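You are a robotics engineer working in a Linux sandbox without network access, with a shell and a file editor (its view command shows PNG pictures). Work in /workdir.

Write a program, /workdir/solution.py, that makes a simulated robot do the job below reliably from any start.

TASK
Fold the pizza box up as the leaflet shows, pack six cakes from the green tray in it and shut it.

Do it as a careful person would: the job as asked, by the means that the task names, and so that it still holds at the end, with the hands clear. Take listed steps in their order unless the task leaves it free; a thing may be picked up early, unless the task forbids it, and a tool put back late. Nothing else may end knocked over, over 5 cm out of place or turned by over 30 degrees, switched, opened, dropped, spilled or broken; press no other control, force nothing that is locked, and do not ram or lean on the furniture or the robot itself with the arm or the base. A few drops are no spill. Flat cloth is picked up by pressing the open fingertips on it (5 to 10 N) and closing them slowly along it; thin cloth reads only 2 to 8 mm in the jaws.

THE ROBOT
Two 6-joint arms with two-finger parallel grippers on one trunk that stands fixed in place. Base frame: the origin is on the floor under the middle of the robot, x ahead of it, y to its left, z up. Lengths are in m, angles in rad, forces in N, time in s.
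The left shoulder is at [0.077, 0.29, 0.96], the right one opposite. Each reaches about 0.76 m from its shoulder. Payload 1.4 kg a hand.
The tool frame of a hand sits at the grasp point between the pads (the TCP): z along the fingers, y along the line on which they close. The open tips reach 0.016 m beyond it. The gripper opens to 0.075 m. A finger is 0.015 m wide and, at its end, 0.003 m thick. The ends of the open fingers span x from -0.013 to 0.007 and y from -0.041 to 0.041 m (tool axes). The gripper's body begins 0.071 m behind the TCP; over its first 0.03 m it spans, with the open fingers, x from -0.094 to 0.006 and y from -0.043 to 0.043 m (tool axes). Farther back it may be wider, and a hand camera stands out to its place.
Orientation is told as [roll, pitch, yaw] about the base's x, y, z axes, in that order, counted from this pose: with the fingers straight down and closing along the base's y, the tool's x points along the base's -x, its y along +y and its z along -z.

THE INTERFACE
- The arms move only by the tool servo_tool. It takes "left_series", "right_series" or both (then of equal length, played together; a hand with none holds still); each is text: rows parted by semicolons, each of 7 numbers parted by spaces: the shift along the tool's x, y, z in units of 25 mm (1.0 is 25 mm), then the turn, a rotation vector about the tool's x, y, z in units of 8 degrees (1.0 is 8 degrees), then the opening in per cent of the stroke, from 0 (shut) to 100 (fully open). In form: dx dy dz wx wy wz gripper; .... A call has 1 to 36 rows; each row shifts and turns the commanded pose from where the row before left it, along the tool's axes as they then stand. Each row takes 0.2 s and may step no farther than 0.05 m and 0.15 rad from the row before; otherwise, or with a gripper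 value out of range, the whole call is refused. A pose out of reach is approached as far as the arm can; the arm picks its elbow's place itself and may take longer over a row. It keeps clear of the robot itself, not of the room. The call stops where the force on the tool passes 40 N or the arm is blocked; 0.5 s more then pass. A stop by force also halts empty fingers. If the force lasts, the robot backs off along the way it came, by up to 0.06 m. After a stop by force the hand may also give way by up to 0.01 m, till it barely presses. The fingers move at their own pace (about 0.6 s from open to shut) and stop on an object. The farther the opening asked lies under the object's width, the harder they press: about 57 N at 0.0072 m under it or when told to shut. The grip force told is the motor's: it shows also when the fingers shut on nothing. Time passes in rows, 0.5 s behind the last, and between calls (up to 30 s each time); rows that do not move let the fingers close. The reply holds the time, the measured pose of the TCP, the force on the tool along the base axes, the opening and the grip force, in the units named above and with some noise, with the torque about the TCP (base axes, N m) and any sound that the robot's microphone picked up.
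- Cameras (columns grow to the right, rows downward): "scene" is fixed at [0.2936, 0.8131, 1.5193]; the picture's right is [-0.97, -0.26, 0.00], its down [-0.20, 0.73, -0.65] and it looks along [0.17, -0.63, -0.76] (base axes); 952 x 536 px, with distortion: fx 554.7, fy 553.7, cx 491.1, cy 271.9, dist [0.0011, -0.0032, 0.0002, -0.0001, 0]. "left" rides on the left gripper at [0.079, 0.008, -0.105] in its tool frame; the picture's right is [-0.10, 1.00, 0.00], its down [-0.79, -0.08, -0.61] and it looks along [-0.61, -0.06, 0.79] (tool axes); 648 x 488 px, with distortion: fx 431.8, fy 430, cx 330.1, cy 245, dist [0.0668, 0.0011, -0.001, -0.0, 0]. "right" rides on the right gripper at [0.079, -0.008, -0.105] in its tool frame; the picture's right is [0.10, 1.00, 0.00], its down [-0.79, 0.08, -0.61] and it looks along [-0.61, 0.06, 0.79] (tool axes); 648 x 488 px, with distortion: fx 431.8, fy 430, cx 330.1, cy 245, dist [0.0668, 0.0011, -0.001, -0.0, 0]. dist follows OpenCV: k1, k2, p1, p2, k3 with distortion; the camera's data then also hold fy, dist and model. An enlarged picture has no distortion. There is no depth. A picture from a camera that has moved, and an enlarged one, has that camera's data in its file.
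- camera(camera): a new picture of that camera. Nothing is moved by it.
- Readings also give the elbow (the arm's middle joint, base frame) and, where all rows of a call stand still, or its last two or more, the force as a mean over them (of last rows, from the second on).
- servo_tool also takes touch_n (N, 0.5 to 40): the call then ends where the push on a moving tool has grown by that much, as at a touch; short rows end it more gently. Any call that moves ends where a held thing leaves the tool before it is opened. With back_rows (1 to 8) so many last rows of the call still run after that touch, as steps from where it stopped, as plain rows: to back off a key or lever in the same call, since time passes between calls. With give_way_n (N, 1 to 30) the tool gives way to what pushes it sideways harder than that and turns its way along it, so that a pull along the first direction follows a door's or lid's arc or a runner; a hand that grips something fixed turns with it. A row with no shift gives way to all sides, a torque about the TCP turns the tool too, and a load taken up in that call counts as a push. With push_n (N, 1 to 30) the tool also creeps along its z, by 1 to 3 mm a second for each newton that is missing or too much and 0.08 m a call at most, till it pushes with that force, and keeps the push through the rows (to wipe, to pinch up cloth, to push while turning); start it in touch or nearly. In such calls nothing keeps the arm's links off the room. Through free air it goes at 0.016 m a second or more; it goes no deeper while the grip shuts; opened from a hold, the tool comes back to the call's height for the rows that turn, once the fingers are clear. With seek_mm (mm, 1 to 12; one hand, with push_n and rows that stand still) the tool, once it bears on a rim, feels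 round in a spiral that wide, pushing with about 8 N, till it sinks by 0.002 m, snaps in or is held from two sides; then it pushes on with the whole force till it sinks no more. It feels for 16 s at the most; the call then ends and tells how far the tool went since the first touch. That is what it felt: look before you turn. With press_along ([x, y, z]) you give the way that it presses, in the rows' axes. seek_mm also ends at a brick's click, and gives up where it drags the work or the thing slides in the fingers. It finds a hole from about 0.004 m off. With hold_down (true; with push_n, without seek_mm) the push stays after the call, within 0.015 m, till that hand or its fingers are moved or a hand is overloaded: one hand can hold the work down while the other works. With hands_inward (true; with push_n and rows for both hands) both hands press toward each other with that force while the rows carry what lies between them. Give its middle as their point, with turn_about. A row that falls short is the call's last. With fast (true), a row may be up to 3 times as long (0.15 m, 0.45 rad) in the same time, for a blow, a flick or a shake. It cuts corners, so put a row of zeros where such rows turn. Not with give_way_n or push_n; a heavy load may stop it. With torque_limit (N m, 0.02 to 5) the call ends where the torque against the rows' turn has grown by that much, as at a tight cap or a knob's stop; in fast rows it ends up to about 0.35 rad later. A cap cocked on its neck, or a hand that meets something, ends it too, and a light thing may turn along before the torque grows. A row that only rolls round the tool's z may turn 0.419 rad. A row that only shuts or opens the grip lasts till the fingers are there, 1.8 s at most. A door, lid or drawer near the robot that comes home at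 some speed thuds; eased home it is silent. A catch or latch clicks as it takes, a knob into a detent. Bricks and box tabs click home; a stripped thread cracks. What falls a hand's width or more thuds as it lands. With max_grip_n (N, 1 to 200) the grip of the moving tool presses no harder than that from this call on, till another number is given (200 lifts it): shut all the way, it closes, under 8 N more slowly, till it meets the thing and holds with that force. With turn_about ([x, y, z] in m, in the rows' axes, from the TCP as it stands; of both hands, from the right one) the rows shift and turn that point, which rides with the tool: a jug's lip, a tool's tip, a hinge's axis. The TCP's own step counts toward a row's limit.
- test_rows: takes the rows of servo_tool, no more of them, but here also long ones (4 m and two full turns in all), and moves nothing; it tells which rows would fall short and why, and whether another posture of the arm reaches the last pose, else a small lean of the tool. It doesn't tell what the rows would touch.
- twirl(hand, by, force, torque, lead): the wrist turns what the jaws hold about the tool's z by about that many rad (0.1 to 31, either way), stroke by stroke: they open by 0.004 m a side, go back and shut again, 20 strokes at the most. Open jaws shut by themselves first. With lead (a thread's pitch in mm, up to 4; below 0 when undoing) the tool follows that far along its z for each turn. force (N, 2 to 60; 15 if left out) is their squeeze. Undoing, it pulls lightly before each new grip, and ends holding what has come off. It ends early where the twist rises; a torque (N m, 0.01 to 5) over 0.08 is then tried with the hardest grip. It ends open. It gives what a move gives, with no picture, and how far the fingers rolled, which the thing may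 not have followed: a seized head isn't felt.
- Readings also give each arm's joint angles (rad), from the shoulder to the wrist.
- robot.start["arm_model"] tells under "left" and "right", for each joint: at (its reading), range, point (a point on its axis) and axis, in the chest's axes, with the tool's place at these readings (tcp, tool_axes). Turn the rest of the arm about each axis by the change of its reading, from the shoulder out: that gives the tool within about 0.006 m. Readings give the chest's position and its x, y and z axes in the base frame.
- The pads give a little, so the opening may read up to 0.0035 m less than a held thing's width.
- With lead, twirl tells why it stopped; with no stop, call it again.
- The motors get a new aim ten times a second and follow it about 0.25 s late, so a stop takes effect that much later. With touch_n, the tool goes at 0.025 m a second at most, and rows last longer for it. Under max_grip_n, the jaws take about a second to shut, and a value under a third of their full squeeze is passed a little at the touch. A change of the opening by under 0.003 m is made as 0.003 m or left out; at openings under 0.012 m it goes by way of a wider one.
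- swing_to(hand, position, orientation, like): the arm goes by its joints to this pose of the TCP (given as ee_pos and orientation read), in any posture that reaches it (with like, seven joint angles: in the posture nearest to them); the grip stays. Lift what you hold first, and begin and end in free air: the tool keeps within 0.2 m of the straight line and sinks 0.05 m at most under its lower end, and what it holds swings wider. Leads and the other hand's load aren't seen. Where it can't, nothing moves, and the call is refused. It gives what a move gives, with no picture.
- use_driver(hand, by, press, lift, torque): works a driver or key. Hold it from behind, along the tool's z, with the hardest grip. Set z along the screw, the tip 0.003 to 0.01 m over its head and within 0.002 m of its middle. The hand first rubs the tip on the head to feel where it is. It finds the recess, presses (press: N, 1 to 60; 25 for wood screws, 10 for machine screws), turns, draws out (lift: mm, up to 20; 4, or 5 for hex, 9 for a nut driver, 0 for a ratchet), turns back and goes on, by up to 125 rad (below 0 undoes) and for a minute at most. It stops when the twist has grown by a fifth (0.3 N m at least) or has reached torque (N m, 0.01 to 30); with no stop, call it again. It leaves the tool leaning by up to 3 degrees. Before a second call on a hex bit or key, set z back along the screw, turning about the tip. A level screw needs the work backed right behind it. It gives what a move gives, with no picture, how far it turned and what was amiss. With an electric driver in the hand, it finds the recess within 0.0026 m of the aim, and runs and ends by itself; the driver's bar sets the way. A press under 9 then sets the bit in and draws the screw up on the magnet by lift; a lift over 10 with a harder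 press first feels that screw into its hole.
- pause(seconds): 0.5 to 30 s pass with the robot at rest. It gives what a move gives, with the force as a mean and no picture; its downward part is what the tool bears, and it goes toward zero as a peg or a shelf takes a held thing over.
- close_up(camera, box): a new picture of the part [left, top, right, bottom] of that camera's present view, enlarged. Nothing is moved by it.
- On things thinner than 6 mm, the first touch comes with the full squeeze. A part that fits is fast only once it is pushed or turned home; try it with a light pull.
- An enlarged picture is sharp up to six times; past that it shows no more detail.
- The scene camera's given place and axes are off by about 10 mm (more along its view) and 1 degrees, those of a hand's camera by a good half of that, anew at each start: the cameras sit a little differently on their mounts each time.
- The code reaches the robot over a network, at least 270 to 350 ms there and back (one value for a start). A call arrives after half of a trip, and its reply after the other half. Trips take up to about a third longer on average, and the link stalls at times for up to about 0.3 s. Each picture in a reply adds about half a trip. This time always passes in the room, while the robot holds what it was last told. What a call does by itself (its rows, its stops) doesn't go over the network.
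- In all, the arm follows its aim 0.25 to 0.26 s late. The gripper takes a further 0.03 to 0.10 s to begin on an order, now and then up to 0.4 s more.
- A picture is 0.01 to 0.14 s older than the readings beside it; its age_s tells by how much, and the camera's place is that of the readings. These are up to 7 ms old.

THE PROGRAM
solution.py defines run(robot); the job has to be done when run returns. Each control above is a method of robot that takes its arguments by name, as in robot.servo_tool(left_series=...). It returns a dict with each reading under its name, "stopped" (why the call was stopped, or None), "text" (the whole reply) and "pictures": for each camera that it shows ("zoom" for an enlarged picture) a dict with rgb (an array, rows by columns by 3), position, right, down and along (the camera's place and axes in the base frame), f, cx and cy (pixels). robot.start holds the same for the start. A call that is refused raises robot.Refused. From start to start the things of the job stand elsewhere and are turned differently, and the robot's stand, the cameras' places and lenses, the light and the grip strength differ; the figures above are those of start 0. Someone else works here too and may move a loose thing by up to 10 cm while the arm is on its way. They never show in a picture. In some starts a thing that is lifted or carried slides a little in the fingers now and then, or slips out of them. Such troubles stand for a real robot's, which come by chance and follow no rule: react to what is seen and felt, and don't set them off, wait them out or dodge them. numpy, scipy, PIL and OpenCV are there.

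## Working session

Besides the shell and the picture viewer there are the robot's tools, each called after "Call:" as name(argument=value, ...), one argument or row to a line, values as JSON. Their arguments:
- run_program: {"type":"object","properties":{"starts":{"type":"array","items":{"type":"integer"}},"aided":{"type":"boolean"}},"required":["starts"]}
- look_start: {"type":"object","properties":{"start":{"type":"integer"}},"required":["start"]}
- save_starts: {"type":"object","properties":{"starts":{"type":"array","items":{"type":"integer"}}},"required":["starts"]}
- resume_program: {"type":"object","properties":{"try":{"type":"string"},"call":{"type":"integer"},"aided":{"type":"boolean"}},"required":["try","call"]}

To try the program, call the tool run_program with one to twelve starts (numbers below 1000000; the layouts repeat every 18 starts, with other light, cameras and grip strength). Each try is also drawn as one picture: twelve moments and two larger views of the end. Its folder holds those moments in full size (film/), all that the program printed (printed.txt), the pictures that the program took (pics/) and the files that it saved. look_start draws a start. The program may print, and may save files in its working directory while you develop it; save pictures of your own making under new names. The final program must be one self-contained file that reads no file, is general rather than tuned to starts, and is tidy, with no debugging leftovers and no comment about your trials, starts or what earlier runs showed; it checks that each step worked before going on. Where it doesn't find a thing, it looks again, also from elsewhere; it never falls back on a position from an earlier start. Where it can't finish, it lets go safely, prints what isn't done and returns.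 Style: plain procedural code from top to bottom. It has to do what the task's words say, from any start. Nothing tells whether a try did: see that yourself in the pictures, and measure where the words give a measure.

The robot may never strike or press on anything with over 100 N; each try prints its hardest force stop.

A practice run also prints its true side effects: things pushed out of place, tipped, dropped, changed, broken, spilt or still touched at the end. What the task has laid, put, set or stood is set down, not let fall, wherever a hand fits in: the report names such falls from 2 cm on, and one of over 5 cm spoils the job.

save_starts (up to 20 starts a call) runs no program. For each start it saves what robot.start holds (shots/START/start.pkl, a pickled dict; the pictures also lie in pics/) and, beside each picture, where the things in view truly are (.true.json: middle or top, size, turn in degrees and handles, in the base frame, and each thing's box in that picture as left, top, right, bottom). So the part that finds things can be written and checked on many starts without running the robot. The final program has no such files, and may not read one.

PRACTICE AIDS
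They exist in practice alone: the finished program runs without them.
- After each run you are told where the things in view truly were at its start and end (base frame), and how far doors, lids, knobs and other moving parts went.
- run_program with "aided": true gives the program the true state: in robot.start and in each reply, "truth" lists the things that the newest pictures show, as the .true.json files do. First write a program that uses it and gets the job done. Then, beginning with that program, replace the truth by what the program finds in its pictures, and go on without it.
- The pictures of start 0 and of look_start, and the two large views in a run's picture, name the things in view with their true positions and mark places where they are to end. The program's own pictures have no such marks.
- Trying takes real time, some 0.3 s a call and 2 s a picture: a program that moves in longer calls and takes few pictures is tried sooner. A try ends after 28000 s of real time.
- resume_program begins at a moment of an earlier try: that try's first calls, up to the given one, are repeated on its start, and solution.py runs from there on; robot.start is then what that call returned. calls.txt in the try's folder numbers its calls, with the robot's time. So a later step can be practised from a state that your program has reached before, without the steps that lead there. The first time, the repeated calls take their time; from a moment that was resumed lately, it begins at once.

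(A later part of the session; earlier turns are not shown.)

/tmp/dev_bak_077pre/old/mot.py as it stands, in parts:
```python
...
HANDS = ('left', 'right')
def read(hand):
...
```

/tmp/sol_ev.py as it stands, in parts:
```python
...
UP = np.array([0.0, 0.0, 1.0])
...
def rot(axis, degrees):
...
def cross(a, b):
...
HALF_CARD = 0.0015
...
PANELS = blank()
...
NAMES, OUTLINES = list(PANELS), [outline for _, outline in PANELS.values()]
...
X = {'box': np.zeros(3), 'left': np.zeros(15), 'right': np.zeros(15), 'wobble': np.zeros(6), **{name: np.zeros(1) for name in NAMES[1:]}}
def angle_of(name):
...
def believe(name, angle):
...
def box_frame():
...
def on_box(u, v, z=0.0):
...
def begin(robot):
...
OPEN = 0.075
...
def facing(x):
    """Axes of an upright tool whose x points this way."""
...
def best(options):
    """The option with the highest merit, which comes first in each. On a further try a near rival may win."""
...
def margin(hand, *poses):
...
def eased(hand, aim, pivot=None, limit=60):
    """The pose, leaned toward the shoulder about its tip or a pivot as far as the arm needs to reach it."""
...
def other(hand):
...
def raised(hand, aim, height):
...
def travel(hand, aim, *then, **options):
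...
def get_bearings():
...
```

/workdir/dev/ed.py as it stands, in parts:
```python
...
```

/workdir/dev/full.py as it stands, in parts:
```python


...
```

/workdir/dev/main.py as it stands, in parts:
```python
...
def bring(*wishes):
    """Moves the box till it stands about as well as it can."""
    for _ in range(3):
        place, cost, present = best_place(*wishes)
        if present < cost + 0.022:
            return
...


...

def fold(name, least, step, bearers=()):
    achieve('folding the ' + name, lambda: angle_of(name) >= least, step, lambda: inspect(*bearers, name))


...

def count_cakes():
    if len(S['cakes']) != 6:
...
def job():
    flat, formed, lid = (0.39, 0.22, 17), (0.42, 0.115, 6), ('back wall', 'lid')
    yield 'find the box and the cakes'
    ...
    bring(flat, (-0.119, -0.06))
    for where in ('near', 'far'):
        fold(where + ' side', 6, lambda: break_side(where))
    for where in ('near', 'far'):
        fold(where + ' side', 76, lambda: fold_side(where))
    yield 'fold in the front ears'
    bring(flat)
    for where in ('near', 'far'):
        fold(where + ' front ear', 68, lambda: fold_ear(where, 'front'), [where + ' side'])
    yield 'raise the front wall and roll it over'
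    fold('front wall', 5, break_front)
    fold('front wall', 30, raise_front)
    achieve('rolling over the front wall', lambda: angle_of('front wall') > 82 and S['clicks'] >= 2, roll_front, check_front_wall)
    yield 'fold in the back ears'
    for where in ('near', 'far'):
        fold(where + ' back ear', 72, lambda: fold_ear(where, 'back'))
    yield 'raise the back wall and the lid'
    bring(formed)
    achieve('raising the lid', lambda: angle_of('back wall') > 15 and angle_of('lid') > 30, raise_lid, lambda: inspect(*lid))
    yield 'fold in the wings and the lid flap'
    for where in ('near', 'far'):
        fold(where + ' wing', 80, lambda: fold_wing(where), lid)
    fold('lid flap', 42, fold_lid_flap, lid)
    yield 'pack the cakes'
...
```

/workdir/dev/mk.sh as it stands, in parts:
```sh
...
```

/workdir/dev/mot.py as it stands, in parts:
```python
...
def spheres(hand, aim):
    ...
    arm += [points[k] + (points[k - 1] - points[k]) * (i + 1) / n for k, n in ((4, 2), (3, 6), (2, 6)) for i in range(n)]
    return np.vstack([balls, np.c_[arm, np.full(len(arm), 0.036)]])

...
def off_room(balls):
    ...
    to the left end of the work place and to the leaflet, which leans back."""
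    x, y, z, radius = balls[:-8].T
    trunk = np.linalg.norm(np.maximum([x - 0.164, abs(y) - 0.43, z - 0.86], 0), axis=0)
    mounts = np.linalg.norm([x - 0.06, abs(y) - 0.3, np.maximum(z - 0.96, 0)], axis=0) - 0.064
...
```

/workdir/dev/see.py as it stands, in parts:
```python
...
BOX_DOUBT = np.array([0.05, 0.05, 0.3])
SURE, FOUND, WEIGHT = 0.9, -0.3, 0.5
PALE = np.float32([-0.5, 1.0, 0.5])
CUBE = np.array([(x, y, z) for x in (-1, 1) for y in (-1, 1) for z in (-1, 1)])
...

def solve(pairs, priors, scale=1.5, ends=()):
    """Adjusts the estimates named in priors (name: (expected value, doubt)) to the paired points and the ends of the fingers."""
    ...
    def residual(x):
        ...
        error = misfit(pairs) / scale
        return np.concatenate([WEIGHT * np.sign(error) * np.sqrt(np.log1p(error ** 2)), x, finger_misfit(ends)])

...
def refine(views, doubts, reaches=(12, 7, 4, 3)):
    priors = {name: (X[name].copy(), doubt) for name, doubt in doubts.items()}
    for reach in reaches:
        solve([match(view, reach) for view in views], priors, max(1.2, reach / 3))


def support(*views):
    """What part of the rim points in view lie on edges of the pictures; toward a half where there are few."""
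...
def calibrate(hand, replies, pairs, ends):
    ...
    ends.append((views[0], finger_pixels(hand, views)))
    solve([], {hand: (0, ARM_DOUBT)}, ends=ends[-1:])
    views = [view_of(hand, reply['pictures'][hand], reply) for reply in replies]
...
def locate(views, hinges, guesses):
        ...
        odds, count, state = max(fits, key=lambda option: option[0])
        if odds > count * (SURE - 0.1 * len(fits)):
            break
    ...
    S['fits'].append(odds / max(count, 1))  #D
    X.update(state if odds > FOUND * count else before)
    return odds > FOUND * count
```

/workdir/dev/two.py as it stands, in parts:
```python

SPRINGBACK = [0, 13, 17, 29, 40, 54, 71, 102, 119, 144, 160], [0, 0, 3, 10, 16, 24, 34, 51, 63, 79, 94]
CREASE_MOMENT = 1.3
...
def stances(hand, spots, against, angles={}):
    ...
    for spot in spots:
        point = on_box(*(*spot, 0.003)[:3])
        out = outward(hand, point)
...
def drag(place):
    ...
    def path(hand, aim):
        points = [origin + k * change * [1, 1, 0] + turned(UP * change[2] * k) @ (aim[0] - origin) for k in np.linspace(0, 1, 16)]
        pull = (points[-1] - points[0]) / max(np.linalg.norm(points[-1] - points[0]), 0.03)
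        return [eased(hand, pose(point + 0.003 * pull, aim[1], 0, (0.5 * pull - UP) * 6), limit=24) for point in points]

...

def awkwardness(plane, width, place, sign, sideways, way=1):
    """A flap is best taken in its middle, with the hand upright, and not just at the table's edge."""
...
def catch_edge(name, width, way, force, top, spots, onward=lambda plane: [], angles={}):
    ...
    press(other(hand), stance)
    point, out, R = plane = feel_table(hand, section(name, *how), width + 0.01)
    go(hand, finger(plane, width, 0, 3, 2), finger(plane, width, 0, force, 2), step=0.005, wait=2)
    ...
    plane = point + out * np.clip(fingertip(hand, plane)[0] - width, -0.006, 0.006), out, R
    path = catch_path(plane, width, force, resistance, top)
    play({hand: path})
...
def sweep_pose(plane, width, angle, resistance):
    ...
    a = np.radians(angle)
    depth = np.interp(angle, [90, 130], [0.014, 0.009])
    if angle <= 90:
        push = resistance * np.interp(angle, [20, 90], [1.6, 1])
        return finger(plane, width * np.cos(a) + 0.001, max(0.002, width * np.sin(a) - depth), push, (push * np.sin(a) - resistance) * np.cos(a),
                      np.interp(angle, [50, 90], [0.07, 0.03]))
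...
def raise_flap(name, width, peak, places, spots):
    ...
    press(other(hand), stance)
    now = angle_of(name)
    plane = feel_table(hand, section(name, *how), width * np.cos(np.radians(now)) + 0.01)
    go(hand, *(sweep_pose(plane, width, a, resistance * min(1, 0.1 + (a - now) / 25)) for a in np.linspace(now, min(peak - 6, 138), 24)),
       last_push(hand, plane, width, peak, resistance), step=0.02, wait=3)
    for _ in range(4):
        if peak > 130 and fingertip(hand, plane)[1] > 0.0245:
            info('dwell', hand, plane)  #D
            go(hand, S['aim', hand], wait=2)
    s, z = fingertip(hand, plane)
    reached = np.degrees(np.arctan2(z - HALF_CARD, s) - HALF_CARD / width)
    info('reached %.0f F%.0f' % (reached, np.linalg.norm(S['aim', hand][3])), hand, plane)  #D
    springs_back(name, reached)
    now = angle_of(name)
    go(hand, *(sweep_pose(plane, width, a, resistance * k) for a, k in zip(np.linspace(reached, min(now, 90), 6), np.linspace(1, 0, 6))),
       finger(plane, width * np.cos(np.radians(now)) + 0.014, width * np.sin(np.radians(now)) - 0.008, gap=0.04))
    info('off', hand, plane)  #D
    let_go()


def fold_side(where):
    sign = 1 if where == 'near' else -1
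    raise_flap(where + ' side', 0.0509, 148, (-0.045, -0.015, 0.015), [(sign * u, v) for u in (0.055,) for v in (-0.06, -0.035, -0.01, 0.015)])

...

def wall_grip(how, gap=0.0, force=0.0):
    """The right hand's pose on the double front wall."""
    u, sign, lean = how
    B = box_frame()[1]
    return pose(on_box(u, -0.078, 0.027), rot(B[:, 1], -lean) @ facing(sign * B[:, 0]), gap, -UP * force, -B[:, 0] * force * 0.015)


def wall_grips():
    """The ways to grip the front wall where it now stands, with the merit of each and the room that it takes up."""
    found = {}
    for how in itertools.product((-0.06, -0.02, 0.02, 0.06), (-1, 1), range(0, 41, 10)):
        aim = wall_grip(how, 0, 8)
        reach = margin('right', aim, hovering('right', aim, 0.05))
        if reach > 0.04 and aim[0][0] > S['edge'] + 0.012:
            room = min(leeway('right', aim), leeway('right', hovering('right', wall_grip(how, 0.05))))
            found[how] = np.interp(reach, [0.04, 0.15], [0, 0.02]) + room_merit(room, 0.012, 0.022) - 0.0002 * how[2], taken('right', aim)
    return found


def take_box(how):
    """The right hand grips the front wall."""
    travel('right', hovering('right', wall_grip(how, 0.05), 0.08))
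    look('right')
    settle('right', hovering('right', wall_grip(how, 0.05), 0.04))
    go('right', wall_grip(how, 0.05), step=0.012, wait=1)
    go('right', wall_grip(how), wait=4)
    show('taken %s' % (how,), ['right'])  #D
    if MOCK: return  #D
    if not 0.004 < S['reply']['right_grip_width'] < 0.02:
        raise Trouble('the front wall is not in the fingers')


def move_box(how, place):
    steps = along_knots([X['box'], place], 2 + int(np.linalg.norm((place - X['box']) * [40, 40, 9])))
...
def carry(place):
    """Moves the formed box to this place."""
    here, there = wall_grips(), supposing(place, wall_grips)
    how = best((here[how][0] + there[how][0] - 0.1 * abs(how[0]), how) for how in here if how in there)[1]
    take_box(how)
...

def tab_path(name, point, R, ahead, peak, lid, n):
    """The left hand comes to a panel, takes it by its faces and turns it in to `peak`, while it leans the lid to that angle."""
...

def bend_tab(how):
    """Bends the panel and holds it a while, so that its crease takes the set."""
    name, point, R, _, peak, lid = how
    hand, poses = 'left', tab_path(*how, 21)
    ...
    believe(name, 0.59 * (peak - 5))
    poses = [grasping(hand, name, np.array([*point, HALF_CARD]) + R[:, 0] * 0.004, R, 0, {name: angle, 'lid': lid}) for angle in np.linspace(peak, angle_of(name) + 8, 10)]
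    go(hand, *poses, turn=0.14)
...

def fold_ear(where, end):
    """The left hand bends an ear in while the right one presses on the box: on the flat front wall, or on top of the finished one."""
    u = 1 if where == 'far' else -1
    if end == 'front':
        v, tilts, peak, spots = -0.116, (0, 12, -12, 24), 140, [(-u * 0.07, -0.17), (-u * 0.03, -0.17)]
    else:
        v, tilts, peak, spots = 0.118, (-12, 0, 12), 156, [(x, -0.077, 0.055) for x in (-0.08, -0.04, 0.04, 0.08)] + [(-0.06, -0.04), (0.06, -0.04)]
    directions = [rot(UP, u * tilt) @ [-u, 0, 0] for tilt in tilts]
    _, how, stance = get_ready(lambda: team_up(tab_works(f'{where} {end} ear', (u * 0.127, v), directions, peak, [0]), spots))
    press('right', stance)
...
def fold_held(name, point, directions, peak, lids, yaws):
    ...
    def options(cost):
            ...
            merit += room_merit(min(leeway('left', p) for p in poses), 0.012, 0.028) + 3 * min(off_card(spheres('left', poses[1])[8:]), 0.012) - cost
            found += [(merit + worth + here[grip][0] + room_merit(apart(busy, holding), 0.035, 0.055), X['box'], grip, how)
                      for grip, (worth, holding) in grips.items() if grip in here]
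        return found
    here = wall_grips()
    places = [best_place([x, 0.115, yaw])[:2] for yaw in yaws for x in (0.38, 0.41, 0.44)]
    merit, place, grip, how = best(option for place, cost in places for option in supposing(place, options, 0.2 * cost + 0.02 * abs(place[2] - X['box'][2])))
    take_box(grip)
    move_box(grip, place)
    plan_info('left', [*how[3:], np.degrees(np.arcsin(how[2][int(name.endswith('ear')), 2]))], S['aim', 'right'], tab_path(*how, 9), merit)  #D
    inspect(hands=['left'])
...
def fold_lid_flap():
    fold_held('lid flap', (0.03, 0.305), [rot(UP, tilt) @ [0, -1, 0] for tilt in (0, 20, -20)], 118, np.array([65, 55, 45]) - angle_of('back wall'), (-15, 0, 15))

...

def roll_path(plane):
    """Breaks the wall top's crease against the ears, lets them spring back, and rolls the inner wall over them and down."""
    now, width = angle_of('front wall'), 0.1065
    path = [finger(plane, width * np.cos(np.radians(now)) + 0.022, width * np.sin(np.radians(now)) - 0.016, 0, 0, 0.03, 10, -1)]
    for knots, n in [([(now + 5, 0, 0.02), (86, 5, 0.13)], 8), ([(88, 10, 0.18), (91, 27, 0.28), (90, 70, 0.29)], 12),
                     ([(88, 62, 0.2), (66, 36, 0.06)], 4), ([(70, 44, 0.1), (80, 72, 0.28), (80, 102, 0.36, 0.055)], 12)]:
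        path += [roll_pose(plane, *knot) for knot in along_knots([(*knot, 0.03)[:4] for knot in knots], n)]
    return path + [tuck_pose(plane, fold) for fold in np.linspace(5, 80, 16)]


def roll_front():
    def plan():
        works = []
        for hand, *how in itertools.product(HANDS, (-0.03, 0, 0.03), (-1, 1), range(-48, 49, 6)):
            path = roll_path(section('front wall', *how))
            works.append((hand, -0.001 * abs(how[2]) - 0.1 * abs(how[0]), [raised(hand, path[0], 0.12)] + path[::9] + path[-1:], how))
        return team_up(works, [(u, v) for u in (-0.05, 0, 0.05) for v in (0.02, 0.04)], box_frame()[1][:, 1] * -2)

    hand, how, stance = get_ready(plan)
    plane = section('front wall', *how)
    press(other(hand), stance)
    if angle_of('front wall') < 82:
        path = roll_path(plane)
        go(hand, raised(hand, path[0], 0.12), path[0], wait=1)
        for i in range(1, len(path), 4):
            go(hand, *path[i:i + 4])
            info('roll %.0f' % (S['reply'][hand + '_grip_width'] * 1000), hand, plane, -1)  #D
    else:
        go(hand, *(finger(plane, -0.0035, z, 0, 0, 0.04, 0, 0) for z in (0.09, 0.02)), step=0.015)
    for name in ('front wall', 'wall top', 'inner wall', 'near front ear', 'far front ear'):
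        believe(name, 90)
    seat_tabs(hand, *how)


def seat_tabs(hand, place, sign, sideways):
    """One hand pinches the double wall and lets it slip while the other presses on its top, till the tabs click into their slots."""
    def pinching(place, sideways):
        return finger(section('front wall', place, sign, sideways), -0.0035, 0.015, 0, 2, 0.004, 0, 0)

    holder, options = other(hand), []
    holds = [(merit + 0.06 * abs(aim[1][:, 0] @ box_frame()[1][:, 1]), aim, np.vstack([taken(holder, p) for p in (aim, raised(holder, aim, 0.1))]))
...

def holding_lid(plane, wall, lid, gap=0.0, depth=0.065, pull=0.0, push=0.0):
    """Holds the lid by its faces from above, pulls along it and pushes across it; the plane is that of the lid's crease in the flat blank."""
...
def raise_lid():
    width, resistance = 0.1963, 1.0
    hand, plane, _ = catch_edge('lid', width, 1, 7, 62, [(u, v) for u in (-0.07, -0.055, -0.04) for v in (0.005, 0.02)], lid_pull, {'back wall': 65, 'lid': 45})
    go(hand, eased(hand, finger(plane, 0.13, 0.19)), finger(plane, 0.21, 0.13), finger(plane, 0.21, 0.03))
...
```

```bash
cd /workdir; cat /tmp/ev2.txt; cat > /tmp/e.py <<'E'
exec(open('/workdir/dev/ed.py').read())
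sub('mot.py',"np.c_[arm, np.full(len(arm), 0.036)]","np.c_[arm, [0.048] + [0.036] * 14]")
# drag
sub('two.py',"""max(np.linalg.norm(points[-1] - points[0]), 0.03)
        return [eased(hand, pose(point + 0.003 * pull,""","""max(np.linalg.norm(points[-1] - points[0]), 0.012)
        return [eased(hand, pose(point + 0.006 * pull,""")
sub('main.py',"""    for _ in range(3):
        place, cost, present = best_place(*wishes)
        if present < cost + 0.022:""","""    for allowance in 0.025, 0.04, 0.06:
        place, cost, present = best_place(*wishes)
        if present < cost + allowance:""")
# edges
sub('two.py','''def awkwardness(''','''def feel_edge(hand, plane, s, z, force):
    """Pushes the outer finger against an edge that should be at s and returns the plane, moved to where the edge is."""
    go(hand, finger(plane, s + 0.01, z, 0, 2 * (z < 0.003)), *(finger(plane, s, z, push, 2 * (z < 0.003)) for push in (3, force)), step=0.005, wait=2)
    info('edge', hand, plane)  #D
    return plane[0] + plane[1] * np.clip(fingertip(hand, plane)[0] - s, -0.006, 0.006), *plane[1:]


def awkwardness(''')
block('two.py',"    point, out, R = plane = feel_table(hand, section(name, *how), width + 0.01)","    path = catch_path(plane, width, force","""    plane = feel_edge(hand, feel_table(hand, section(name, *how), width + 0.01), width, 0, force)
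""")
sub('two.py',"depth = np.interp(angle, [90, 130], [0.014, 0.009])","depth = np.interp(angle, [10, 45, 90, 130], [0.007, 0.011, 0.014, 0.009])")
sub('two.py',"max(0.002, width * np.sin(a) - depth)","max(0.001, width * np.sin(a) - depth)")
block('two.py',"""    now = angle_of(name)
    plane = feel_table(hand, section(name, *how), width * np.cos""","""    info('reached""","""    now = angle_of(name)
    s, z = width * np.cos(np.radians(now)), width * np.sin(np.radians(now))
    plane = feel_table(hand, section(name, *how), s + 0.01 + 0.008 * (now > 25))
    if now < 25:
        plane = feel_edge(hand, plane, s, max(z - 0.008, 0), 1.6 * resistance)
    path = [sweep_pose(plane, width, a, resistance * min(1, 0.1 + (now < 25) + (a - now) / 25)) for a in np.linspace(now, min(peak - 6, 140), 26)]
    go(hand, *path[:13], step=0.02)
    info('half', hand, plane)  #D
    if now < 25 and peak > 130 and fingertip(hand, plane)[0] > 0.036:
        raise Trouble('the finger jammed on the edge')
    go(hand, *path[13:], last_push(hand, plane, width, peak, resistance), step=0.02, wait=3)
    if peak > 130 and fingertip(hand, plane)[1] > 0.01:
        for _ in range(3):  #D
            info('dwell', hand, plane); S['reply'] = S['robot'].pause(seconds=10)  #D
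        if 0:  #D
          S['robot'].pause(seconds=30)
    s, z = fingertip(hand, plane)
    reached = np.degrees(np.arctan2(z - HALF_CARD, s) - HALF_CARD / width)
""")
sub('two.py',"""    springs_back(name, reached)
    now = angle_of(name)
    go(hand, *(sweep_pose(plane, width, a, resistance * k) for a, k in zip(np.linspace(reached, min(now, 90), 6)""","""    springs_back(name, reached)
    now = angle_of(name)
    go(hand, *(sweep_pose(plane, width, a, resistance * k) for a, k in zip(np.linspace(min(reached, peak), min(now, 90), 6)""")
sub('two.py',"[0, 13, 17, 29, 40, 54, 71, 102, 119, 144, 160], [0, 0, 3, 10, 16, 24, 34, 51, 63, 79, 94]","[0, 13, 17, 29, 40, 54, 71, 102, 119, 146], [0, 0, 3, 10, 16, 24, 34, 51, 63, 88]")
sub('two.py',"0.0509, 148,","0.0509, 151,")
# wall grips
block('two.py','def wall_grip(','def move_box','''def wall_grip(how, gap=0.0, force=0.0):
    """The right hand's pose on a wall of the formed box."""
    point, out, R = section(*how)
    return pose(point - out * 0.0035 * (how[0] == 'front wall') + UP * 0.024, R, gap, -UP * force, cross(out, UP) * force * 0.015)


def wall_grips():
    """The ways to grip the box where it now stands, with the merit of each and the room that it takes up.
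    A squeeze works the front wall's tabs loose, so the sides are better."""
    found = {}
    for how in itertools.product(('near side', 'far side', 'front wall'), (-0.045, 0.0, 0.03), (-1, 1), range(-40, 41, 10)):
        aim = wall_grip(how, 0, 8)
        if (reach := margin('right', aim, hovering('right', aim, 0.05))) > 0.04:
            room = min(leeway('right', aim), leeway('right', hovering('right', wall_grip(how, 0.05))), off_card(spheres('right', aim)[6:]) + 0.008)
            cost = 0.0002 * abs(how[3]) + 0.15 * (how[0] == 'front wall') + 4 * max(S['edge'] + 0.012 - aim[0][0], 0)
            found[how] = np.interp(reach, [0.04, 0.15], [0, 0.02]) + room_merit(room, 0.012, 0.022) - cost, taken('right', aim)
    return found


def take_box(how):
    """The right hand grips a wall."""
    travel('right', hovering('right', wall_grip(how, 0.05), 0.08))
    look('right')
    settle('right', hovering('right', wall_grip(how, 0.05), 0.04))
    go('right', wall_grip(how, 0.05), step=0.012, wait=1)
    go('right', wall_grip(how), wait=4)
    show('taken %s' % (how,), ['right'])  #D
    if MOCK: return  #D
    if not 0.001 < S['reply']['right_grip_width'] < 0.016:
        raise Trouble('the wall is not in the fingers')


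''')
sub('two.py',"- 0.1 * abs(how[0]), how)","- 0.1 * abs(how[1]), how)")
# tabs
block('two.py','def tab_path(','def bend_tab','''def tab_path(name, point, R, ahead, peak, lean, n):
    """The left hand comes to a panel, takes it by its faces and turns it in to `peak`, while it leans the panel that bears it to that angle."""
    (bearer, outline), now = PANELS[name], angle_of(name)
    point = np.array([*point, HALF_CARD]) + R[:, 0] * 0.004
    first = grasping('left', name, point, rot(outline[1] - outline[0], ahead) @ R, 0.055 if bearer == 'lid' else 0.035, {})
    bends = ({name: np.interp(k, [0, 1], [now + max(ahead, 0), peak]), bearer: np.interp(k, [0, 0.5], [angle_of(bearer), lean])} for k in np.linspace(0, 1, n))
    return [hovering('left', first, 0.06), first, *(grasping('left', name, point, R, 0, angles) for angles in bends)]


def tab_works(name, point, directions, peak, leans):
    """The ways to bend a panel with the fingers in one of these directions, the first of which are the better."""
    works = []
    for (rank, into), sign, ahead, lean in itertools.product(enumerate(directions), (-1, 1), (0, -12, 12), leans):
        R = np.array([cross(sign * UP, into), sign * UP, into]).T
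        if 'wing' not in name or R[0, 0] * point[0] < 0:
            how = name, point, R, ahead, peak, lean
            works.append(('left', -0.0005 * abs(ahead) - 0.008 * rank - 0.0004 * abs(lean - angle_of(PANELS[name][0])), tab_path(*how, 5), how))
    return works


''')
sub('two.py',"name, point, R, _, peak, lid = how","name, point, R, _, peak, lean = how")
sub('two.py',"{name: angle, 'lid': lid}) for","{name: angle, PANELS[name][0]: lean}) for")
block('two.py','def fold_ear(','    directions = [rot(UP, u * tilt)','''def fold_ear(where, end):
    """The left hand bends an ear in while the right one presses on the flat front wall or, later, on the base."""
    u = 1 if where == 'far' else -1
    if end == 'front':
        v, tilts, peak, spots = -0.116, (0, 12, -12, 24), 140, [(-u * 0.07, -0.17), (-u * 0.03, -0.17)]
    else:
        v, tilts, peak, spots = 0.118, (-12, 0, 12), 156, [(x, y) for x in (-0.06, -0.02, 0.02, 0.06) for y in (-0.045, -0.025)]
''')
sub('two.py',"directions, peak, [0]), spots))","directions, peak, [92 if end == 'front' else 90]), spots))")
# roll
block('two.py','def roll_path(','def holding_lid','''def roll_path(plane):
    """Breaks the wall top's crease against the ears, lets them spring back, and rolls the inner wall over them and down.
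    A wall that has been rolled before is pushed upright with the outer finger instead."""
    now, fold = angle_of('front wall'), angle_of('wall top') + angle_of('inner wall')
    if fold > 85:
        path = [finger(plane, 0.038 * np.cos(a) + 0.002, 0.038 * np.sin(a), 7 * k * np.sin(a), -7 * k * np.cos(a), OPEN, 30)
                for k in np.linspace(0, 1, 9) for a in [np.radians(now - 20 + (110 - now) * k)]]
        path += [finger(plane, 0.002, 0.038, *knot) for knot in along_knots([(7, 0, OPEN, 30), (6, 0, 0.05, 35), (1, 5, 0.042, 0)], 9)]
        return path + [tuck_pose(plane, fold) for fold in np.linspace(26, 62, 9)]
    path = [roll_pose(plane, now - 3, fold - 24, 0)]
    for knots, n in [([(now + 5, fold, 0.02), (86, fold + 5, 0.13)], 8), ([(88, fold + 10, 0.18), (91, max(27, fold + 15), 0.28), (90, max(70, fold + 20), 0.29)], 12),
                     ([(88, 62, 0.2), (66, max(36, fold), 0.06)], 4), ([(70, max(44, fold), 0.1), (80, 72, 0.28), (80, 102, 0.36, 0.055)], 12)]:
        path += [roll_pose(plane, *knot) for knot in along_knots([(*knot, 0.03)[:4] for knot in knots], n)]
    return path + [tuck_pose(plane, fold) for fold in np.linspace(5, 62, 13)]


def roll_front():
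    def plan():
        works = []
        for hand, *how in itertools.product(HANDS, (-0.03, 0, 0.03), (-1, 1), range(-48, 49, 6)):
            path = roll_path(section('front wall', *how))
            works.append((hand, -0.001 * abs(how[2]) - 0.1 * abs(how[0]), [raised(hand, path[0], 0.12)] + path[::8] + path[-1:], how))
        return team_up(works, [(u, v) for u in (-0.05, 0, 0.05) for v in (0.02, 0.04)], box_frame()[1][:, 1] * -2)

    hand, how, stance = get_ready(plan)
    plane = section('front wall', *how)
    press(other(hand), stance)
    if angle_of('front wall') < 82:
        path = roll_path(plane)
        S['clicks'] = 0
        go(hand, raised(hand, path[0], 0.12), path[0], wait=1)
        for i in range(1, len(path), 4):
            go(hand, *path[i:i + 4])
            info('roll %.0f' % (S['reply'][hand + '_grip_width'] * 1000), hand, plane, -1)  #D
        if fingertip(hand, plane, -1)[1] > 0.04:
            raise Trouble('the inner wall did not go down')
    else:
        go(hand, *(finger(plane, -0.0035, z, 0, 0, 0.04, 0, 0) for z in (0.09, 0.02)), step=0.015)
    for name in NAMES:
        if name in ('front wall', 'wall top', 'inner wall') or name.endswith(('side', 'front ear')):
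            believe(name, 90)
    seat_tabs(hand, *how)


def top_holds(hand):
    """Poses in which the shut fingers press across the top of the double wall, each with its merit."""
    v = box_frame()[1][:, 1]
    for u, sign, lean in itertools.product((-0.075, -0.05, 0.05, 0.075), (-1, 1), range(-40, 41, 10)):
        R = rot(v, lean) @ facing(sign * v)
        aim = pose(on_box(u, -0.077, 0.055) + 0.003 * R[:, 0], R)
        if margin(hand, aim) > 0.04 and aim[0][0] > S['edge'] + 0.012:
            aim = pose(*aim[:3], hardest(hand, aim, -UP, 26.0))
            yield reach_merit(hand, aim) + room_merit(leeway(hand, aim), 0.01, 0.025) - 0.0003 * abs(lean) - 0.003 * aim[3][2], aim


def seat_tabs(hand, place, sign, sideways):
    """One hand presses on top of the double wall while the other pinches it gently, till the tabs click into their slots.
    The wall top is held down a while before and after, so that its crease takes the set."""
    def pinching(place, sideways, gap=0.025):
        return finger(section('front wall', place, sign, sideways), 0.002, 0.018, 0, 0, gap, 0)

    holder, options = other(hand), []
    holds = [(merit, aim, np.vstack([taken(holder, p) for p in (aim, raised(holder, aim, 0.1))])) for merit, aim in top_holds(holder)]
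    for u, lean in itertools.product((-0.03, 0, 0.03), range(-48, 49, 6)):
        pinch = pinching(u, lean)
        busy = np.vstack([taken(hand, p) for p in (pinch, raised(hand, pinch, 0.075))])
        worth = reach_merit(hand, pinch) + room_merit(leeway(hand, pinch), 0.008, 0.022) - 0.3 * abs(u) - 0.3 * abs(u - place) - 0.001 * abs(lean - sideways)
        options += [(worth + merit + room_merit(apart(balls, busy), 0.028, 0.045), aim, pinch, (u, lean)) for merit, aim, balls in holds]
    merit, stance, pinch, how = best(options)
    go(hand, pinching(place, sideways), pinch, step=0.01, wait=1)
    show('open', [hand])  #D
    plan_info(hand, how, stance, [pinch], merit)  #D
    lift(holder, 0.08)
    travel(holder, raised(holder, stance, 0.08))
    settle(holder, raised(holder, stance, 0.07))
    press(holder, stance)
    show('pressed', HANDS)  #D
    S['robot'].pause(seconds=12)
    for squeeze in 16, 26, 12, 40:
        shut = pinching(*how, 0.009)
        go(hand, shut, pose(*shut[:2], 0, -UP * 8), step=0.003, wait=7, max_grip_n=squeeze)
        show('shut %d clicks %d' % (squeeze, S['clicks']), HANDS)  #D
        go(hand, pose(*shut[:2], 0.024, -UP * 2), wait=4, max_grip_n=200)
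        show('slipped clicks %d' % S['clicks'])  #D
        if MOCK: S['clicks'] = 2  #D
        if S['clicks'] >= 2:
            S['robot'].pause(seconds=25)
            peep('set', holder)  #D
            break
    let_go()


''')
sub('two.py',"point = on_box(*(*spot, 0.003)[:3])","point = on_box(*spot, 0.003)")
# job
block('main.py','def fold(','def count_cakes','''def fold(name, least, step, *hinges):
    """Folds a panel to at least this angle, or a little less after several tries. The hinges are those to be measured after each."""
    achieve('folding the ' + name, lambda: angle_of(name) >= least * (1 - 0.035 * S['tries']), step, lambda: inspect(*hinges or [name]))


def check_front_wall():
    rolls = [(90, 90)] + [(0, 0), (45, 5), (45, 35), (50, 65)] * (S['clicks'] < 2)
    inspect('front wall', 'near back ear', 'far back ear', guesses=[{'wall top': top, 'inner wall': inner} for top, inner in rolls])


''')
block('main.py',"""    for where in ('near', 'far'):
        fold(where + ' side', 76""","    achieve('raising the lid'","""    for where in ('near', 'far'):
        fold(where + ' side', 86, lambda: fold_side(where), where + ' side', where + ' front ear', where + ' back ear')
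    yield 'fold in the front ears'
    bring(flat)
    for where in ('near', 'far'):
        fold(where + ' front ear', 74, lambda: fold_ear(where, 'front'), where + ' side', where + ' front ear')
    yield 'raise the front wall and roll it over'
    fold('front wall', 5, break_front)
    fold('front wall', 30, raise_front)
    achieve('rolling over the front wall', lambda: angle_of('front wall') > 82 and S['clicks'] >= 2, roll_front, check_front_wall)
    yield 'fold in the back ears'
    bring(formed)
    for where in ('near', 'far'):
        fold(where + ' back ear', 80, lambda: fold_ear(where, 'back'))
    yield 'raise the back wall and the lid'
    bring(formed)
""")
sub('main.py',"fold(where + ' wing', 80, lambda: fold_wing(where), lid)","fold(where + ' wing', 85, lambda: fold_wing(where), *lid, where + ' wing')")
sub('main.py',"fold('lid flap', 42, fold_lid_flap, lid)","fold('lid flap', 45, fold_lid_flap, *lid, 'lid flap')")
E
python3 /tmp/e.py; sh dev/mk.sh full.py; cat /tmp/ev2.txt
```

```text
(no output)
```

```bash
cd /workdir; ps aux | grep -c 'ev2.py'; cat /tmp/ev2.txt; sleep 60; cat /tmp/ev2.txt
```

```text
4
```

```bash
cd /workdir; while pgrep -f ev2.py >/dev/null; do sleep 5; [ -s /tmp/ev2.txt ] && break; done; cat /tmp/ev2.txt; echo; OMP_NUM_THREADS=1 python3 dev/mock.py '1,8,3,13'
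```

```text
163 box mean [1.1 0.  0.4] sd [1.8 2.3 0.7] p95 [4.4 2.9 1.1] cpu 3.4 lost 0
NS 1±1 FS -1±1 NS+ 3±1 NFE -0±1 NBE -1±1 FS+ -1±3 FFE 0±3 FBE -1±1 NFE+ 1±1 FFE+ -0±1 FW 1±2 FW+ 0±6 WT+ 1±7 IW+ -10±11 NBE+ 4±2 FBE+ -1±3 BW+ 1±8 L+ -0±9 NW+ 1±1 LF 2±0 BW 3±3 LF+ 3±2 WT -1±0 IW 2±5
  076_start0_115 [ 1. 10.  1.] BW 96/30 L 83/46 FW 28/92 0.08;  076_start0_127 [-3. 22. -6.] 0.03;  076_start13_102 [ 1.  3. -1.] L 50/39 0.58;  076_start14_044 [ 0. -0.  0.] FS 59/77 FBE -34/-3 1.14;
1 t=1446 calls 431 pics 75: near side: LOW r 15 feel_table; near side: LOW r 18 feel_edge; near side: LOW r 18 raise_flap; rolling over the front: plan -0.75  ; rolling over the front: CLOSE 17 press; rolling over the front: CLOSE 17 seat_tabs; rolling over the front: CLOSE 22 let_go; lid flap: plan -0.21  
8 t=1474 calls 433 pics 75: far side: ROOM l 6 feel_table; far side: ROOM l 7 feel_edge; near back ear: SHIFT -0.09 [420. 174.   8.] [400. 174.   8.]  
3 t=1426 calls 419 pics 73: rolling over the front: plan 0.19   ; lid flap: REACH l -6 bend_tab
13 t=1455 calls 430 pics 75: rolling over the front: plan 0.19   ; far back ear: SHIFT 0.19 [420. 116.   6.] [400. 116.   6.]  ; lid flap: REACH l 7 bend_tab; packing the cakes: ROOM r 5 settle
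```

```bash
cd /workdir; cat > /tmp/e.py <<'E'
exec(open('/workdir/dev/ed.py').read())
sub('see.py','SURE, FOUND, WEIGHT = 0.9, -0.3, 0.5\n','')
sub('see.py','[WEIGHT * np.sign(error)','[weight * np.sign(error)')
sub('see.py','def solve(pairs, priors, scale=1.5, ends=()):','def solve(pairs, priors, scale, ends=(), weight=0.5):')
sub('see.py',"solve([], {hand: (0, ARM_DOUBT)}, ends=ends[-1:])","solve([], {hand: (0, ARM_DOUBT)}, 1, ends[-1:])")
sub('see.py',"""    for reach in reaches:
        solve([match(view, reach) for view in views], priors, max(1.2, reach / 3))


def locate""","""    for reach in reaches:
        solve([match(view, reach) for view in views], priors, max(1.2, reach / 3), weight=0.2)


def locate""")
sub('see.py','(SURE - 0.1 * len(fits))','(0.9 - 0.1 * len(fits))')
sub('see.py','FOUND * count','0.15 * count',0)
E
python3 /tmp/e.py; sh dev/mk.sh full.py; OMP_NUM_THREADS=1 python3 dev/scan.py 13 '.38,.40,.42' '.115,.17' '0,6,14' kn,kf,li; grep -A3 -E 'rolling over|lid flap try' /tmp/mock/1.txt /tmp/mock/3.txt | grep plan | cut -c1-170
```

```text
0.38 0.12   0 room[ 75. 133. 165.] | kn  0.38 l  0 | kf  0.38 l  0 | li  0.35 l-12
0.38 0.12   6 room[ 50. 128. 159.] | kn  0.34 l  0 | kf  0.39 l  0 | li  0.35 l -6
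0.38 0.12  14 room[ 18. 120. 151.] | kn -0.03 l  0 | kf  0.35 l  0 | li  0.29 l -6
0.38 0.17   0 room[ 75. 188. 165.] | kn  0.36 l  0 | kf  0.38 l  0 | li  0.34 l-12
0.38 0.17   6 room[ 50. 183. 159.] | kn  0.34 l  0 | kf  0.38 l  0 | li  0.34 l-12
0.38 0.17  14 room[ 18. 174. 151.] | kn  0.23 l  0 | kf  0.38 l  0 | li  0.31 l -6
0.40 0.12   0 room[ 76. 133. 185.] | kn  0.37 l  0 | kf  0.35 l  0 | li  0.36 l-12
0.40 0.12   6 room[ 70. 129. 179.] | kn  0.37 l  0 | kf  0.38 l  0 | li  0.36 l -6
0.40 0.12  14 room[ 38. 117. 171.] | kn  0.11 l  0 | kf  0.36 l  0 | li  0.33 l-12
0.40 0.17   0 room[ 84. 188. 185.] | kn  0.35 l  0 | kf  0.38 l  0 | li  0.34 l-18
0.40 0.17   6 room[ 70. 184. 179.] | kn  0.34 l  0 | kf  0.38 l  0 | li  0.34 l-12
0.40 0.17  14 room[ 38. 171. 171.] | kn -0.07 l  0 | kf  0.35 l  0 | li  0.34 l -6
0.42 0.12   0 room[ 56. 135. 205.] | kn  0.36 l  0 | kf  0.25 l  0 | li  0.36 l-12
0.42 0.12   6 room[ 50. 128. 199.] | kn  0.36 l  0 | kf  0.27 l  0 | li  0.36 l-12
0.42 0.12  14 room[ 44. 115. 191.] | kn  0.16 l  0 | kf  0.34 l  0 | li  0.34 l-12
0.42 0.17   0 room[ 64. 190. 205.] | kn  0.29 l  0 | kf  0.24 l  0 | li  0.34 l-18
0.42 0.17   6 room[ 58. 183. 199.] | kn -0.07 l  0 | kf  0.35 l  0 | li  0.34 l-12
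0.42 0.17  14 room[ 52. 170. 191.] | kn -0.07 l  0 | kf  0.35 l  0 | li  0.34 l -6
/tmp/mock/1.txt-plan 0.39 right [-0.03, 1.0, 36.0] room69/138 m0.28 | hold [ 0 40] lean15 m0.85 apart56 card14 F-18
/tmp/mock/1.txt-plan -0.75 right [-0.03, 48.0] room76/231 m0.79 | hold [ 75 -74] lean10 m0.52 apart17 card20 F-22
/tmp/mock/1.txt-plan -0.21 left [0.0, 118.0, 15.0, 20.0] room158/37 m0.24 | hold [-45 -78] lean40 m0.99 apart67 card-4 F-8
/tmp/mock/3.txt-plan 0.39 right [-0.03, 1.0, 30.0] room42/123 m0.19 | hold [ 0 40] lean30 m0.84 apart56 card15 F-18
/tmp/mock/3.txt-plan 0.19 right [-0.03, 48.0] room39/90 m0.86 | hold [ 75 -80] lean10 m0.06 apart61 card21 F-26
/tmp/mock/3.txt-plan 0.05 left [0.0, 118.0, 15.0, 20.0] room102/119 m-0.01 | hold [-102  -45] lean30 m0.06 apart84 card-7 F-8
```

```bash
cd /workdir; cat > /tmp/e.py <<'E'
exec(open('/workdir/dev/ed.py').read())
sub('two.py',"""    v = box_frame()[1][:, 1]
    for u, sign, lean in itertools.product((-0.075, -0.05, 0.05, 0.075), (-1, 1), range(-40, 41, 10)):
        R = rot(v, lean) @ facing(sign * v)
        aim = pose(on_box(u, -0.077, 0.055) + 0.003 * R[:, 0], R)
""","""    u, v, _ = box_frame()[1].T
    for place, sign, lean, inward in itertools.product((-0.08, -0.055, 0.055, 0.08), (-1, 1), range(-40, 41, 10), (0, 10, 20)):
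        R = rot(v, lean) @ rot(u, -inward) @ facing(sign * v)
        aim = pose(on_box(place, -0.076, 0.055) + 0.003 * R[:, 0], R)
""")
sub('two.py',"- 0.0003 * abs(lean) - 0.003 * aim[3][2], aim","- 0.0003 * abs(lean) - 0.001 * abs(inward - 10) - 0.003 * aim[3][2], aim")
sub('two.py',"for u, lean in itertools.product((-0.03, 0, 0.03), range(-48, 49, 6)):","for u, lean in itertools.product((-0.05, -0.03, 0, 0.03), range(-48, 49, 6)):")
sub('main.py',"flat, formed, lid = (0.39, 0.22, 17), (0.42, 0.115, 6), ","flat, walled, formed, lid = (0.39, 0.22, 17), (0.395, 0.115, 2), (0.42, 0.115, 6), ")
sub('main.py',"""    bring(formed)
    for where in ('near', 'far'):
        fold(where + ' back ear'""","""    bring(walled)
    for where in ('near', 'far'):
        fold(where + ' back ear'""")
sub('main.py',"""lid'
    bring(formed)
    achieve('raising""","""lid'
    achieve('raising""")
E
python3 /tmp/e.py; sh dev/mk.sh full.py; cat > /tmp/lf.py <<'E'
import sys,itertools,io,contextlib; sys.path.insert(0,'/workdir/dev')
import numpy as np, mock
k=int(sys.argv[1]); G,r=mock.world(k); globals().update({a:b for a,b in G.items() if a[0]!='_'})
with contextlib.redirect_stdout(io.StringIO()): begin(r); get_bearings()
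S['tray']=np.array(S['mock cakes'])
for n in NAMES[1:]: believe(n,90)
believe('back wall',30); believe('lid',42); believe('lid flap',0)
for yaw in (-30,-15,0,15,30):
  for x in (.38,.41,.44):
    X['box'],cost,_=best_place([x,.115,yaw]); grips=wall_grips()
    works=[(m+reach_merit('left',*p),p,h) for _,m,p,h in tab_works('lid flap',(0.03,0.305),[rot(UP,t)@[0,-1,0] for t in (0,20,-20)],118,np.array([65,55,45])-30)]
    res={}
    for m,p,h in sorted(works,key=lambda w:-w[0])[:6]:
        busy=np.vstack([taken('left',q) for q in p]); m2=m+room_merit(min(leeway('left',q) for q in p),0.012,0.028)+3*min(off_card(spheres('left',p[1])[8:]),0.012)
        for g,(w,hold) in grips.items(): res[g[0]]=max(res.get(g[0],(-9,)),(round(m2+w+room_merit(apart(busy,hold),.035,.055),2),round(m,2),round(w,2),round(apart(busy,hold)*1000)))
    print(np.round(X['box']*[1000,1000,57.3]),' '.join('%s %.2f (%.2f %.2f %d)'%(a[:2],*b) for a,b in res.items()))
E
OMP_NUM_THREADS=1 python3 /tmp/lf.py 3
```

```text
[380. 114. -30.] ne 0.11 (-0.01 0.04 36) fa 0.19 (0.03 0.04 63) fr 0.02 (0.03 -0.13 60)
[410. 118. -30.] ne 0.12 (0.02 0.01 40) fa 0.18 (0.02 0.04 65) fr 0.00 (0.02 -0.14 59)
[440. 114. -30.] ne 0.11 (-0.01 0.04 36) fa 0.16 (-0.01 0.04 67) fr -0.06 (-0.01 -0.13 35)
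[380. 114. -15.] ne 0.19 (0.03 0.04 65) fa 0.17 (0.03 0.04 47) fr 0.02 (0.03 -0.14 58)
[410. 114. -15.] ne 0.19 (0.03 0.04 62) fa 0.18 (0.03 0.04 50) fr 0.03 (0.03 -0.13 55)
[440. 114. -15.] ne 0.19 (0.03 0.04 60) fa 0.19 (0.03 0.04 53) fr 0.02 (-0.00 -0.11 54)
[380. 114.   0.] ne 0.19 (0.03 0.04 74) fa -0.25 (-0.15 0.04 24) fr -0.54 (0.03 -0.51 28)
[410. 114.   0.] ne 0.19 (0.03 0.04 73) fa -0.21 (0.03 0.04 17) fr -0.17 (0.03 -0.11 27)
[440. 114.   0.] ne 0.19 (0.03 0.04 73) fr -0.07 (0.03 -0.22 51)
[380. 114.  15.] ne 0.11 (-0.05 0.04 70) fa 0.08 (-0.05 0.04 42) fr -0.35 (-0.05 -0.12 22)
[410. 114.  15.] ne 0.06 (-0.11 0.04 71) fr -0.26 (-0.11 -0.24 39)
[440. 114.  15.] ne -0.02 (-0.18 0.04 63) fr -0.20 (-0.18 -0.11 43)
[380. 114.  30.] ne -0.31 (-0.48 0.04 87) fr -0.47 (-0.48 -0.12 53)
[410. 118.  30.] ne -0.41 (-0.58 0.04 70) fr -0.57 (-0.58 -0.11 54)
[440. 118.  30.] ne -0.56 (-0.73 0.04 88) fr -0.71 (-0.73 -0.11 55)
```

```bash
cd /workdir; cat /tmp/lf.py | sed -e '/^for yaw/,$d' > /tmp/lf2.py; cat >> /tmp/lf2.py <<'E'
for p in [(.38,.114,60),(.44,.142,60),(.38,.114,45),(.41,.114,30),(.41,.114,0),(.41,.114,-15)]:
    X['box']=np.array(p)*[1,1,np.pi/180]; g=wall_grips()
    print(p,' '.join('%s%d%s%d:%.0f'%(h[0][:2],h[1]*1000,'+-'[h[2]<0],h[3],w*100) for h,(w,_) in g.items() if h[0]!='front wall' and h[1]==-.045))
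E
OMP_NUM_THREADS=1 python3 /tmp/lf2.py 3; grep -E '^plan|===' /tmp/mock/3.txt | grep -A1 -E 'wing|flap' | grep plan | cut -c1-150
```

```text
(0.38, 0.114, 60) ne-45--20:3 ne-45--10:4 ne-45-0:4 ne-45-10:4 ne-45-20:3 ne-45-30:-10 ne-45-40:-42 ne-45+-30:3 ne-45+-20:4 ne-45+-10:4 ne-45+0:4 ne-45+10:4 ne-45+20:1 ne-45+30:-38 ne-45+40:-47
(0.44, 0.142, 60) ne-45--20:3 ne-45--10:4 ne-45-0:4 ne-45-10:4 ne-45-20:3 ne-45-30:-10 ne-45-40:-42 ne-45+0:4 ne-45+10:4 ne-45+20:1 ne-45+30:-38 ne-45+40:-47
(0.38, 0.114, 45) ne-45--40:4 ne-45--30:4 ne-45--20:4 ne-45--10:4 ne-45-0:4 ne-45-10:4 ne-45-20:3 ne-45-30:-10 ne-45-40:-42 ne-45+-40:4 ne-45+-30:4 ne-45+-20:4 ne-45+-10:4 ne-45+0:4 ne-45+10:4 ne-45+20:1 ne-45+30:-38 ne-45+40:-48
(0.41, 0.114, 30) ne-45--40:4 ne-45--30:4 ne-45--20:4 ne-45--10:4 ne-45-0:4 ne-45-10:4 ne-45-20:3 ne-45-30:-30 ne-45+-40:4 ne-45+-30:4 ne-45+-20:4 ne-45+-10:4 ne-45+0:4 ne-45+10:4 ne-45+20:-1
(0.41, 0.114, 0) ne-45--40:4 ne-45--30:4 ne-45--20:4 ne-45--10:4 ne-45-0:4 ne-45-10:3 fa-45+40:4
(0.41, 0.114, -15) ne-45--40:4 ne-45--30:4 ne-45--20:4 ne-45--10:4 ne-45-0:4 fa-45+20:3 fa-45+30:4 fa-45+40:4
plan 0.24 left [0.0, 157.0, 38.0, 20.0] room34/113 m0.38 | hold [-102  -45] lean20 m0.79 apart56 card-2 F-8
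plan 0.25 left [-12.0, 157.0, 53.0, -20.0] room112/101 m0.23 | hold [-102  -45] lean0 m0.63 apart75 card-4 F-8
plan 0.05 left [0.0, 118.0, 15.0, 20.0] room102/119 m-0.01 | hold [-102  -45] lean30 m0.06 apart84 card-7 F-8
```

```bash
cd /workdir; cat > /tmp/e.py <<'E'
exec(open('/workdir/dev/ed.py').read())
sub('two.py',"angle_of('back wall'), (-15, 0, 15))","angle_of('back wall'), (-25, -12, 0))")
E
python3 /tmp/e.py; sh dev/mk.sh full.py; OMP_NUM_THREADS=1 python3 dev/mock.py '1,8,3,15,17,4'
```

```text
1 t=1490 calls 442 pics 77: near side: LOW r 15 feel_table; near side: LOW r 18 feel_edge; near side: LOW r 18 raise_flap; raising the lid: SHIFT -9.00 [399. 116.  -5.] [409. 116.  -5.]  ; lid flap: plan -0.16  
8 t=1435 calls 420 pics 73: far side: ROOM l 6 feel_table; far side: ROOM l 7 feel_edge
3 t=1426 calls 419 pics 73: 
15 t=1480 calls 432 pics 75: near back ear: SHIFT 0.03 [395. 193.   2.] [385. 193.   2.]  
17 t=1698 calls 511 pics 87: near side: SHIFT -0.04 [360. 220.  11.] [340. 220.   3.]  ; near side: ROOM l -6 travel; near side: TIGHT route r -12  ; near side: ROOM r 3 travel; far side: SHIFT -0.27 [340. 220.   3.] [370. 160.  11.]  ; far side: ROOM l -5 travel; far side: ROOM r -3 feel_table; far side: ROOM r -1 feel_edge; far side: ROOM r 2 break_side; far side: ROOM r 2 let_go; near side: ROOM r -2 feel_table; near side: ROOM r 0 feel_edge; far side: SHIFT -0.04 [370. 160.  11.] [350. 160.   3.]  ; far front ear: SHIFT -0.08 [390. 220.  14.] [370. 220.  10.]  ; rolling over the front: ROOM r -1 seat_tabs; near back ear: SHIFT 0.18 [395. 117.  14.] [395. 147.  10.]  ; far back ear: SHIFT -0.25 [395. 147.  10.] [355.  87.   6.]  
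4 t=1412 calls 418 pics 73: bring [420. 122.   6.]: CLOSE 25 take_box; bring [420. 122.   6.]: CLOSE 28 move_box
```

```bash
cd /workdir; cat > /tmp/e.py <<'E'
exec(open('/workdir/dev/ed.py').read())
sub('mot.py',"    x, y, z, radius = balls[:-8].T\n","    x, y, z, radius = np.minimum(balls[:-8], [9, 9, 9, 0.036]).T\n")
sub('two.py',"[(u, v) for u in (-0.07, -0.055, -0.04) for v in (0.005, 0.02)]","[(u, v) for u in (-0.07, -0.045, -0.02) for v in (0.005, 0.02)]")
sub('two.py',"""            found += [(merit + worth + here[grip][0] + room_merit(apart(busy, holding), 0.035, 0.055), X['box'], grip, how)
                      for grip, (worth, holding) in grips.items() if grip in here]""","""            found += [(merit + worth + here.get(grip, -0.03) + room_merit(apart(busy, holding), 0.035, 0.055), X['box'], grip, how)
                      for grip, (worth, holding) in grips.items()]""")
sub('two.py',"    here = wall_grips()\n","    here = {grip: worth for grip, (worth, _) in wall_grips().items() if worth > -0.03}\n")
sub('two.py',"""    take_box(grip)
    move_box(grip, place)
    plan_info""","""    if grip not in here:
        shift(place)
    take_box(grip)
    move_box(grip, place)
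    plan_info""")
sub('two.py',"for x in (0.38, 0.41, 0.44)]","for x in (0.38, 0.41, 0.44, 0.47)]")
E
python3 /tmp/e.py; sh dev/mk.sh full.py; OMP_NUM_THREADS=1 python3 dev/mock.py '1,17'
```

```text
1 t=1509 calls 453 pics 79: near side: LOW r 15 feel_table; near side: LOW r 18 feel_edge; near side: LOW r 18 raise_flap
17 t=1703 calls 511 pics 87: near side: SHIFT -0.04 [360. 220.  11.] [340. 220.   3.]  ; near side: ROOM l -6 travel; near side: TIGHT route r -12  ; near side: ROOM r 3 travel; far side: SHIFT -0.27 [340. 220.   3.] [370. 160.  11.]  ; far side: ROOM l -5 travel; far side: ROOM r -3 feel_table; far side: ROOM r -1 feel_edge; far side: ROOM r 2 break_side; far side: ROOM r 2 let_go; near side: ROOM r -2 feel_table; near side: ROOM r 0 feel_edge; far side: SHIFT -0.04 [370. 160.  11.] [350. 160.   3.]  ; far front ear: SHIFT -0.00 [390. 220.  14.] [370. 220.  10.]  ; far front ear: ROOM l 7 bend_tab; rolling over the front: ROOM r -1 seat_tabs; near back ear: SHIFT 0.18 [395. 117.  14.] [395. 147.  10.]  ; far back ear: SHIFT -0.06 [395. 147.  10.] [355. 117.   6.]  
```

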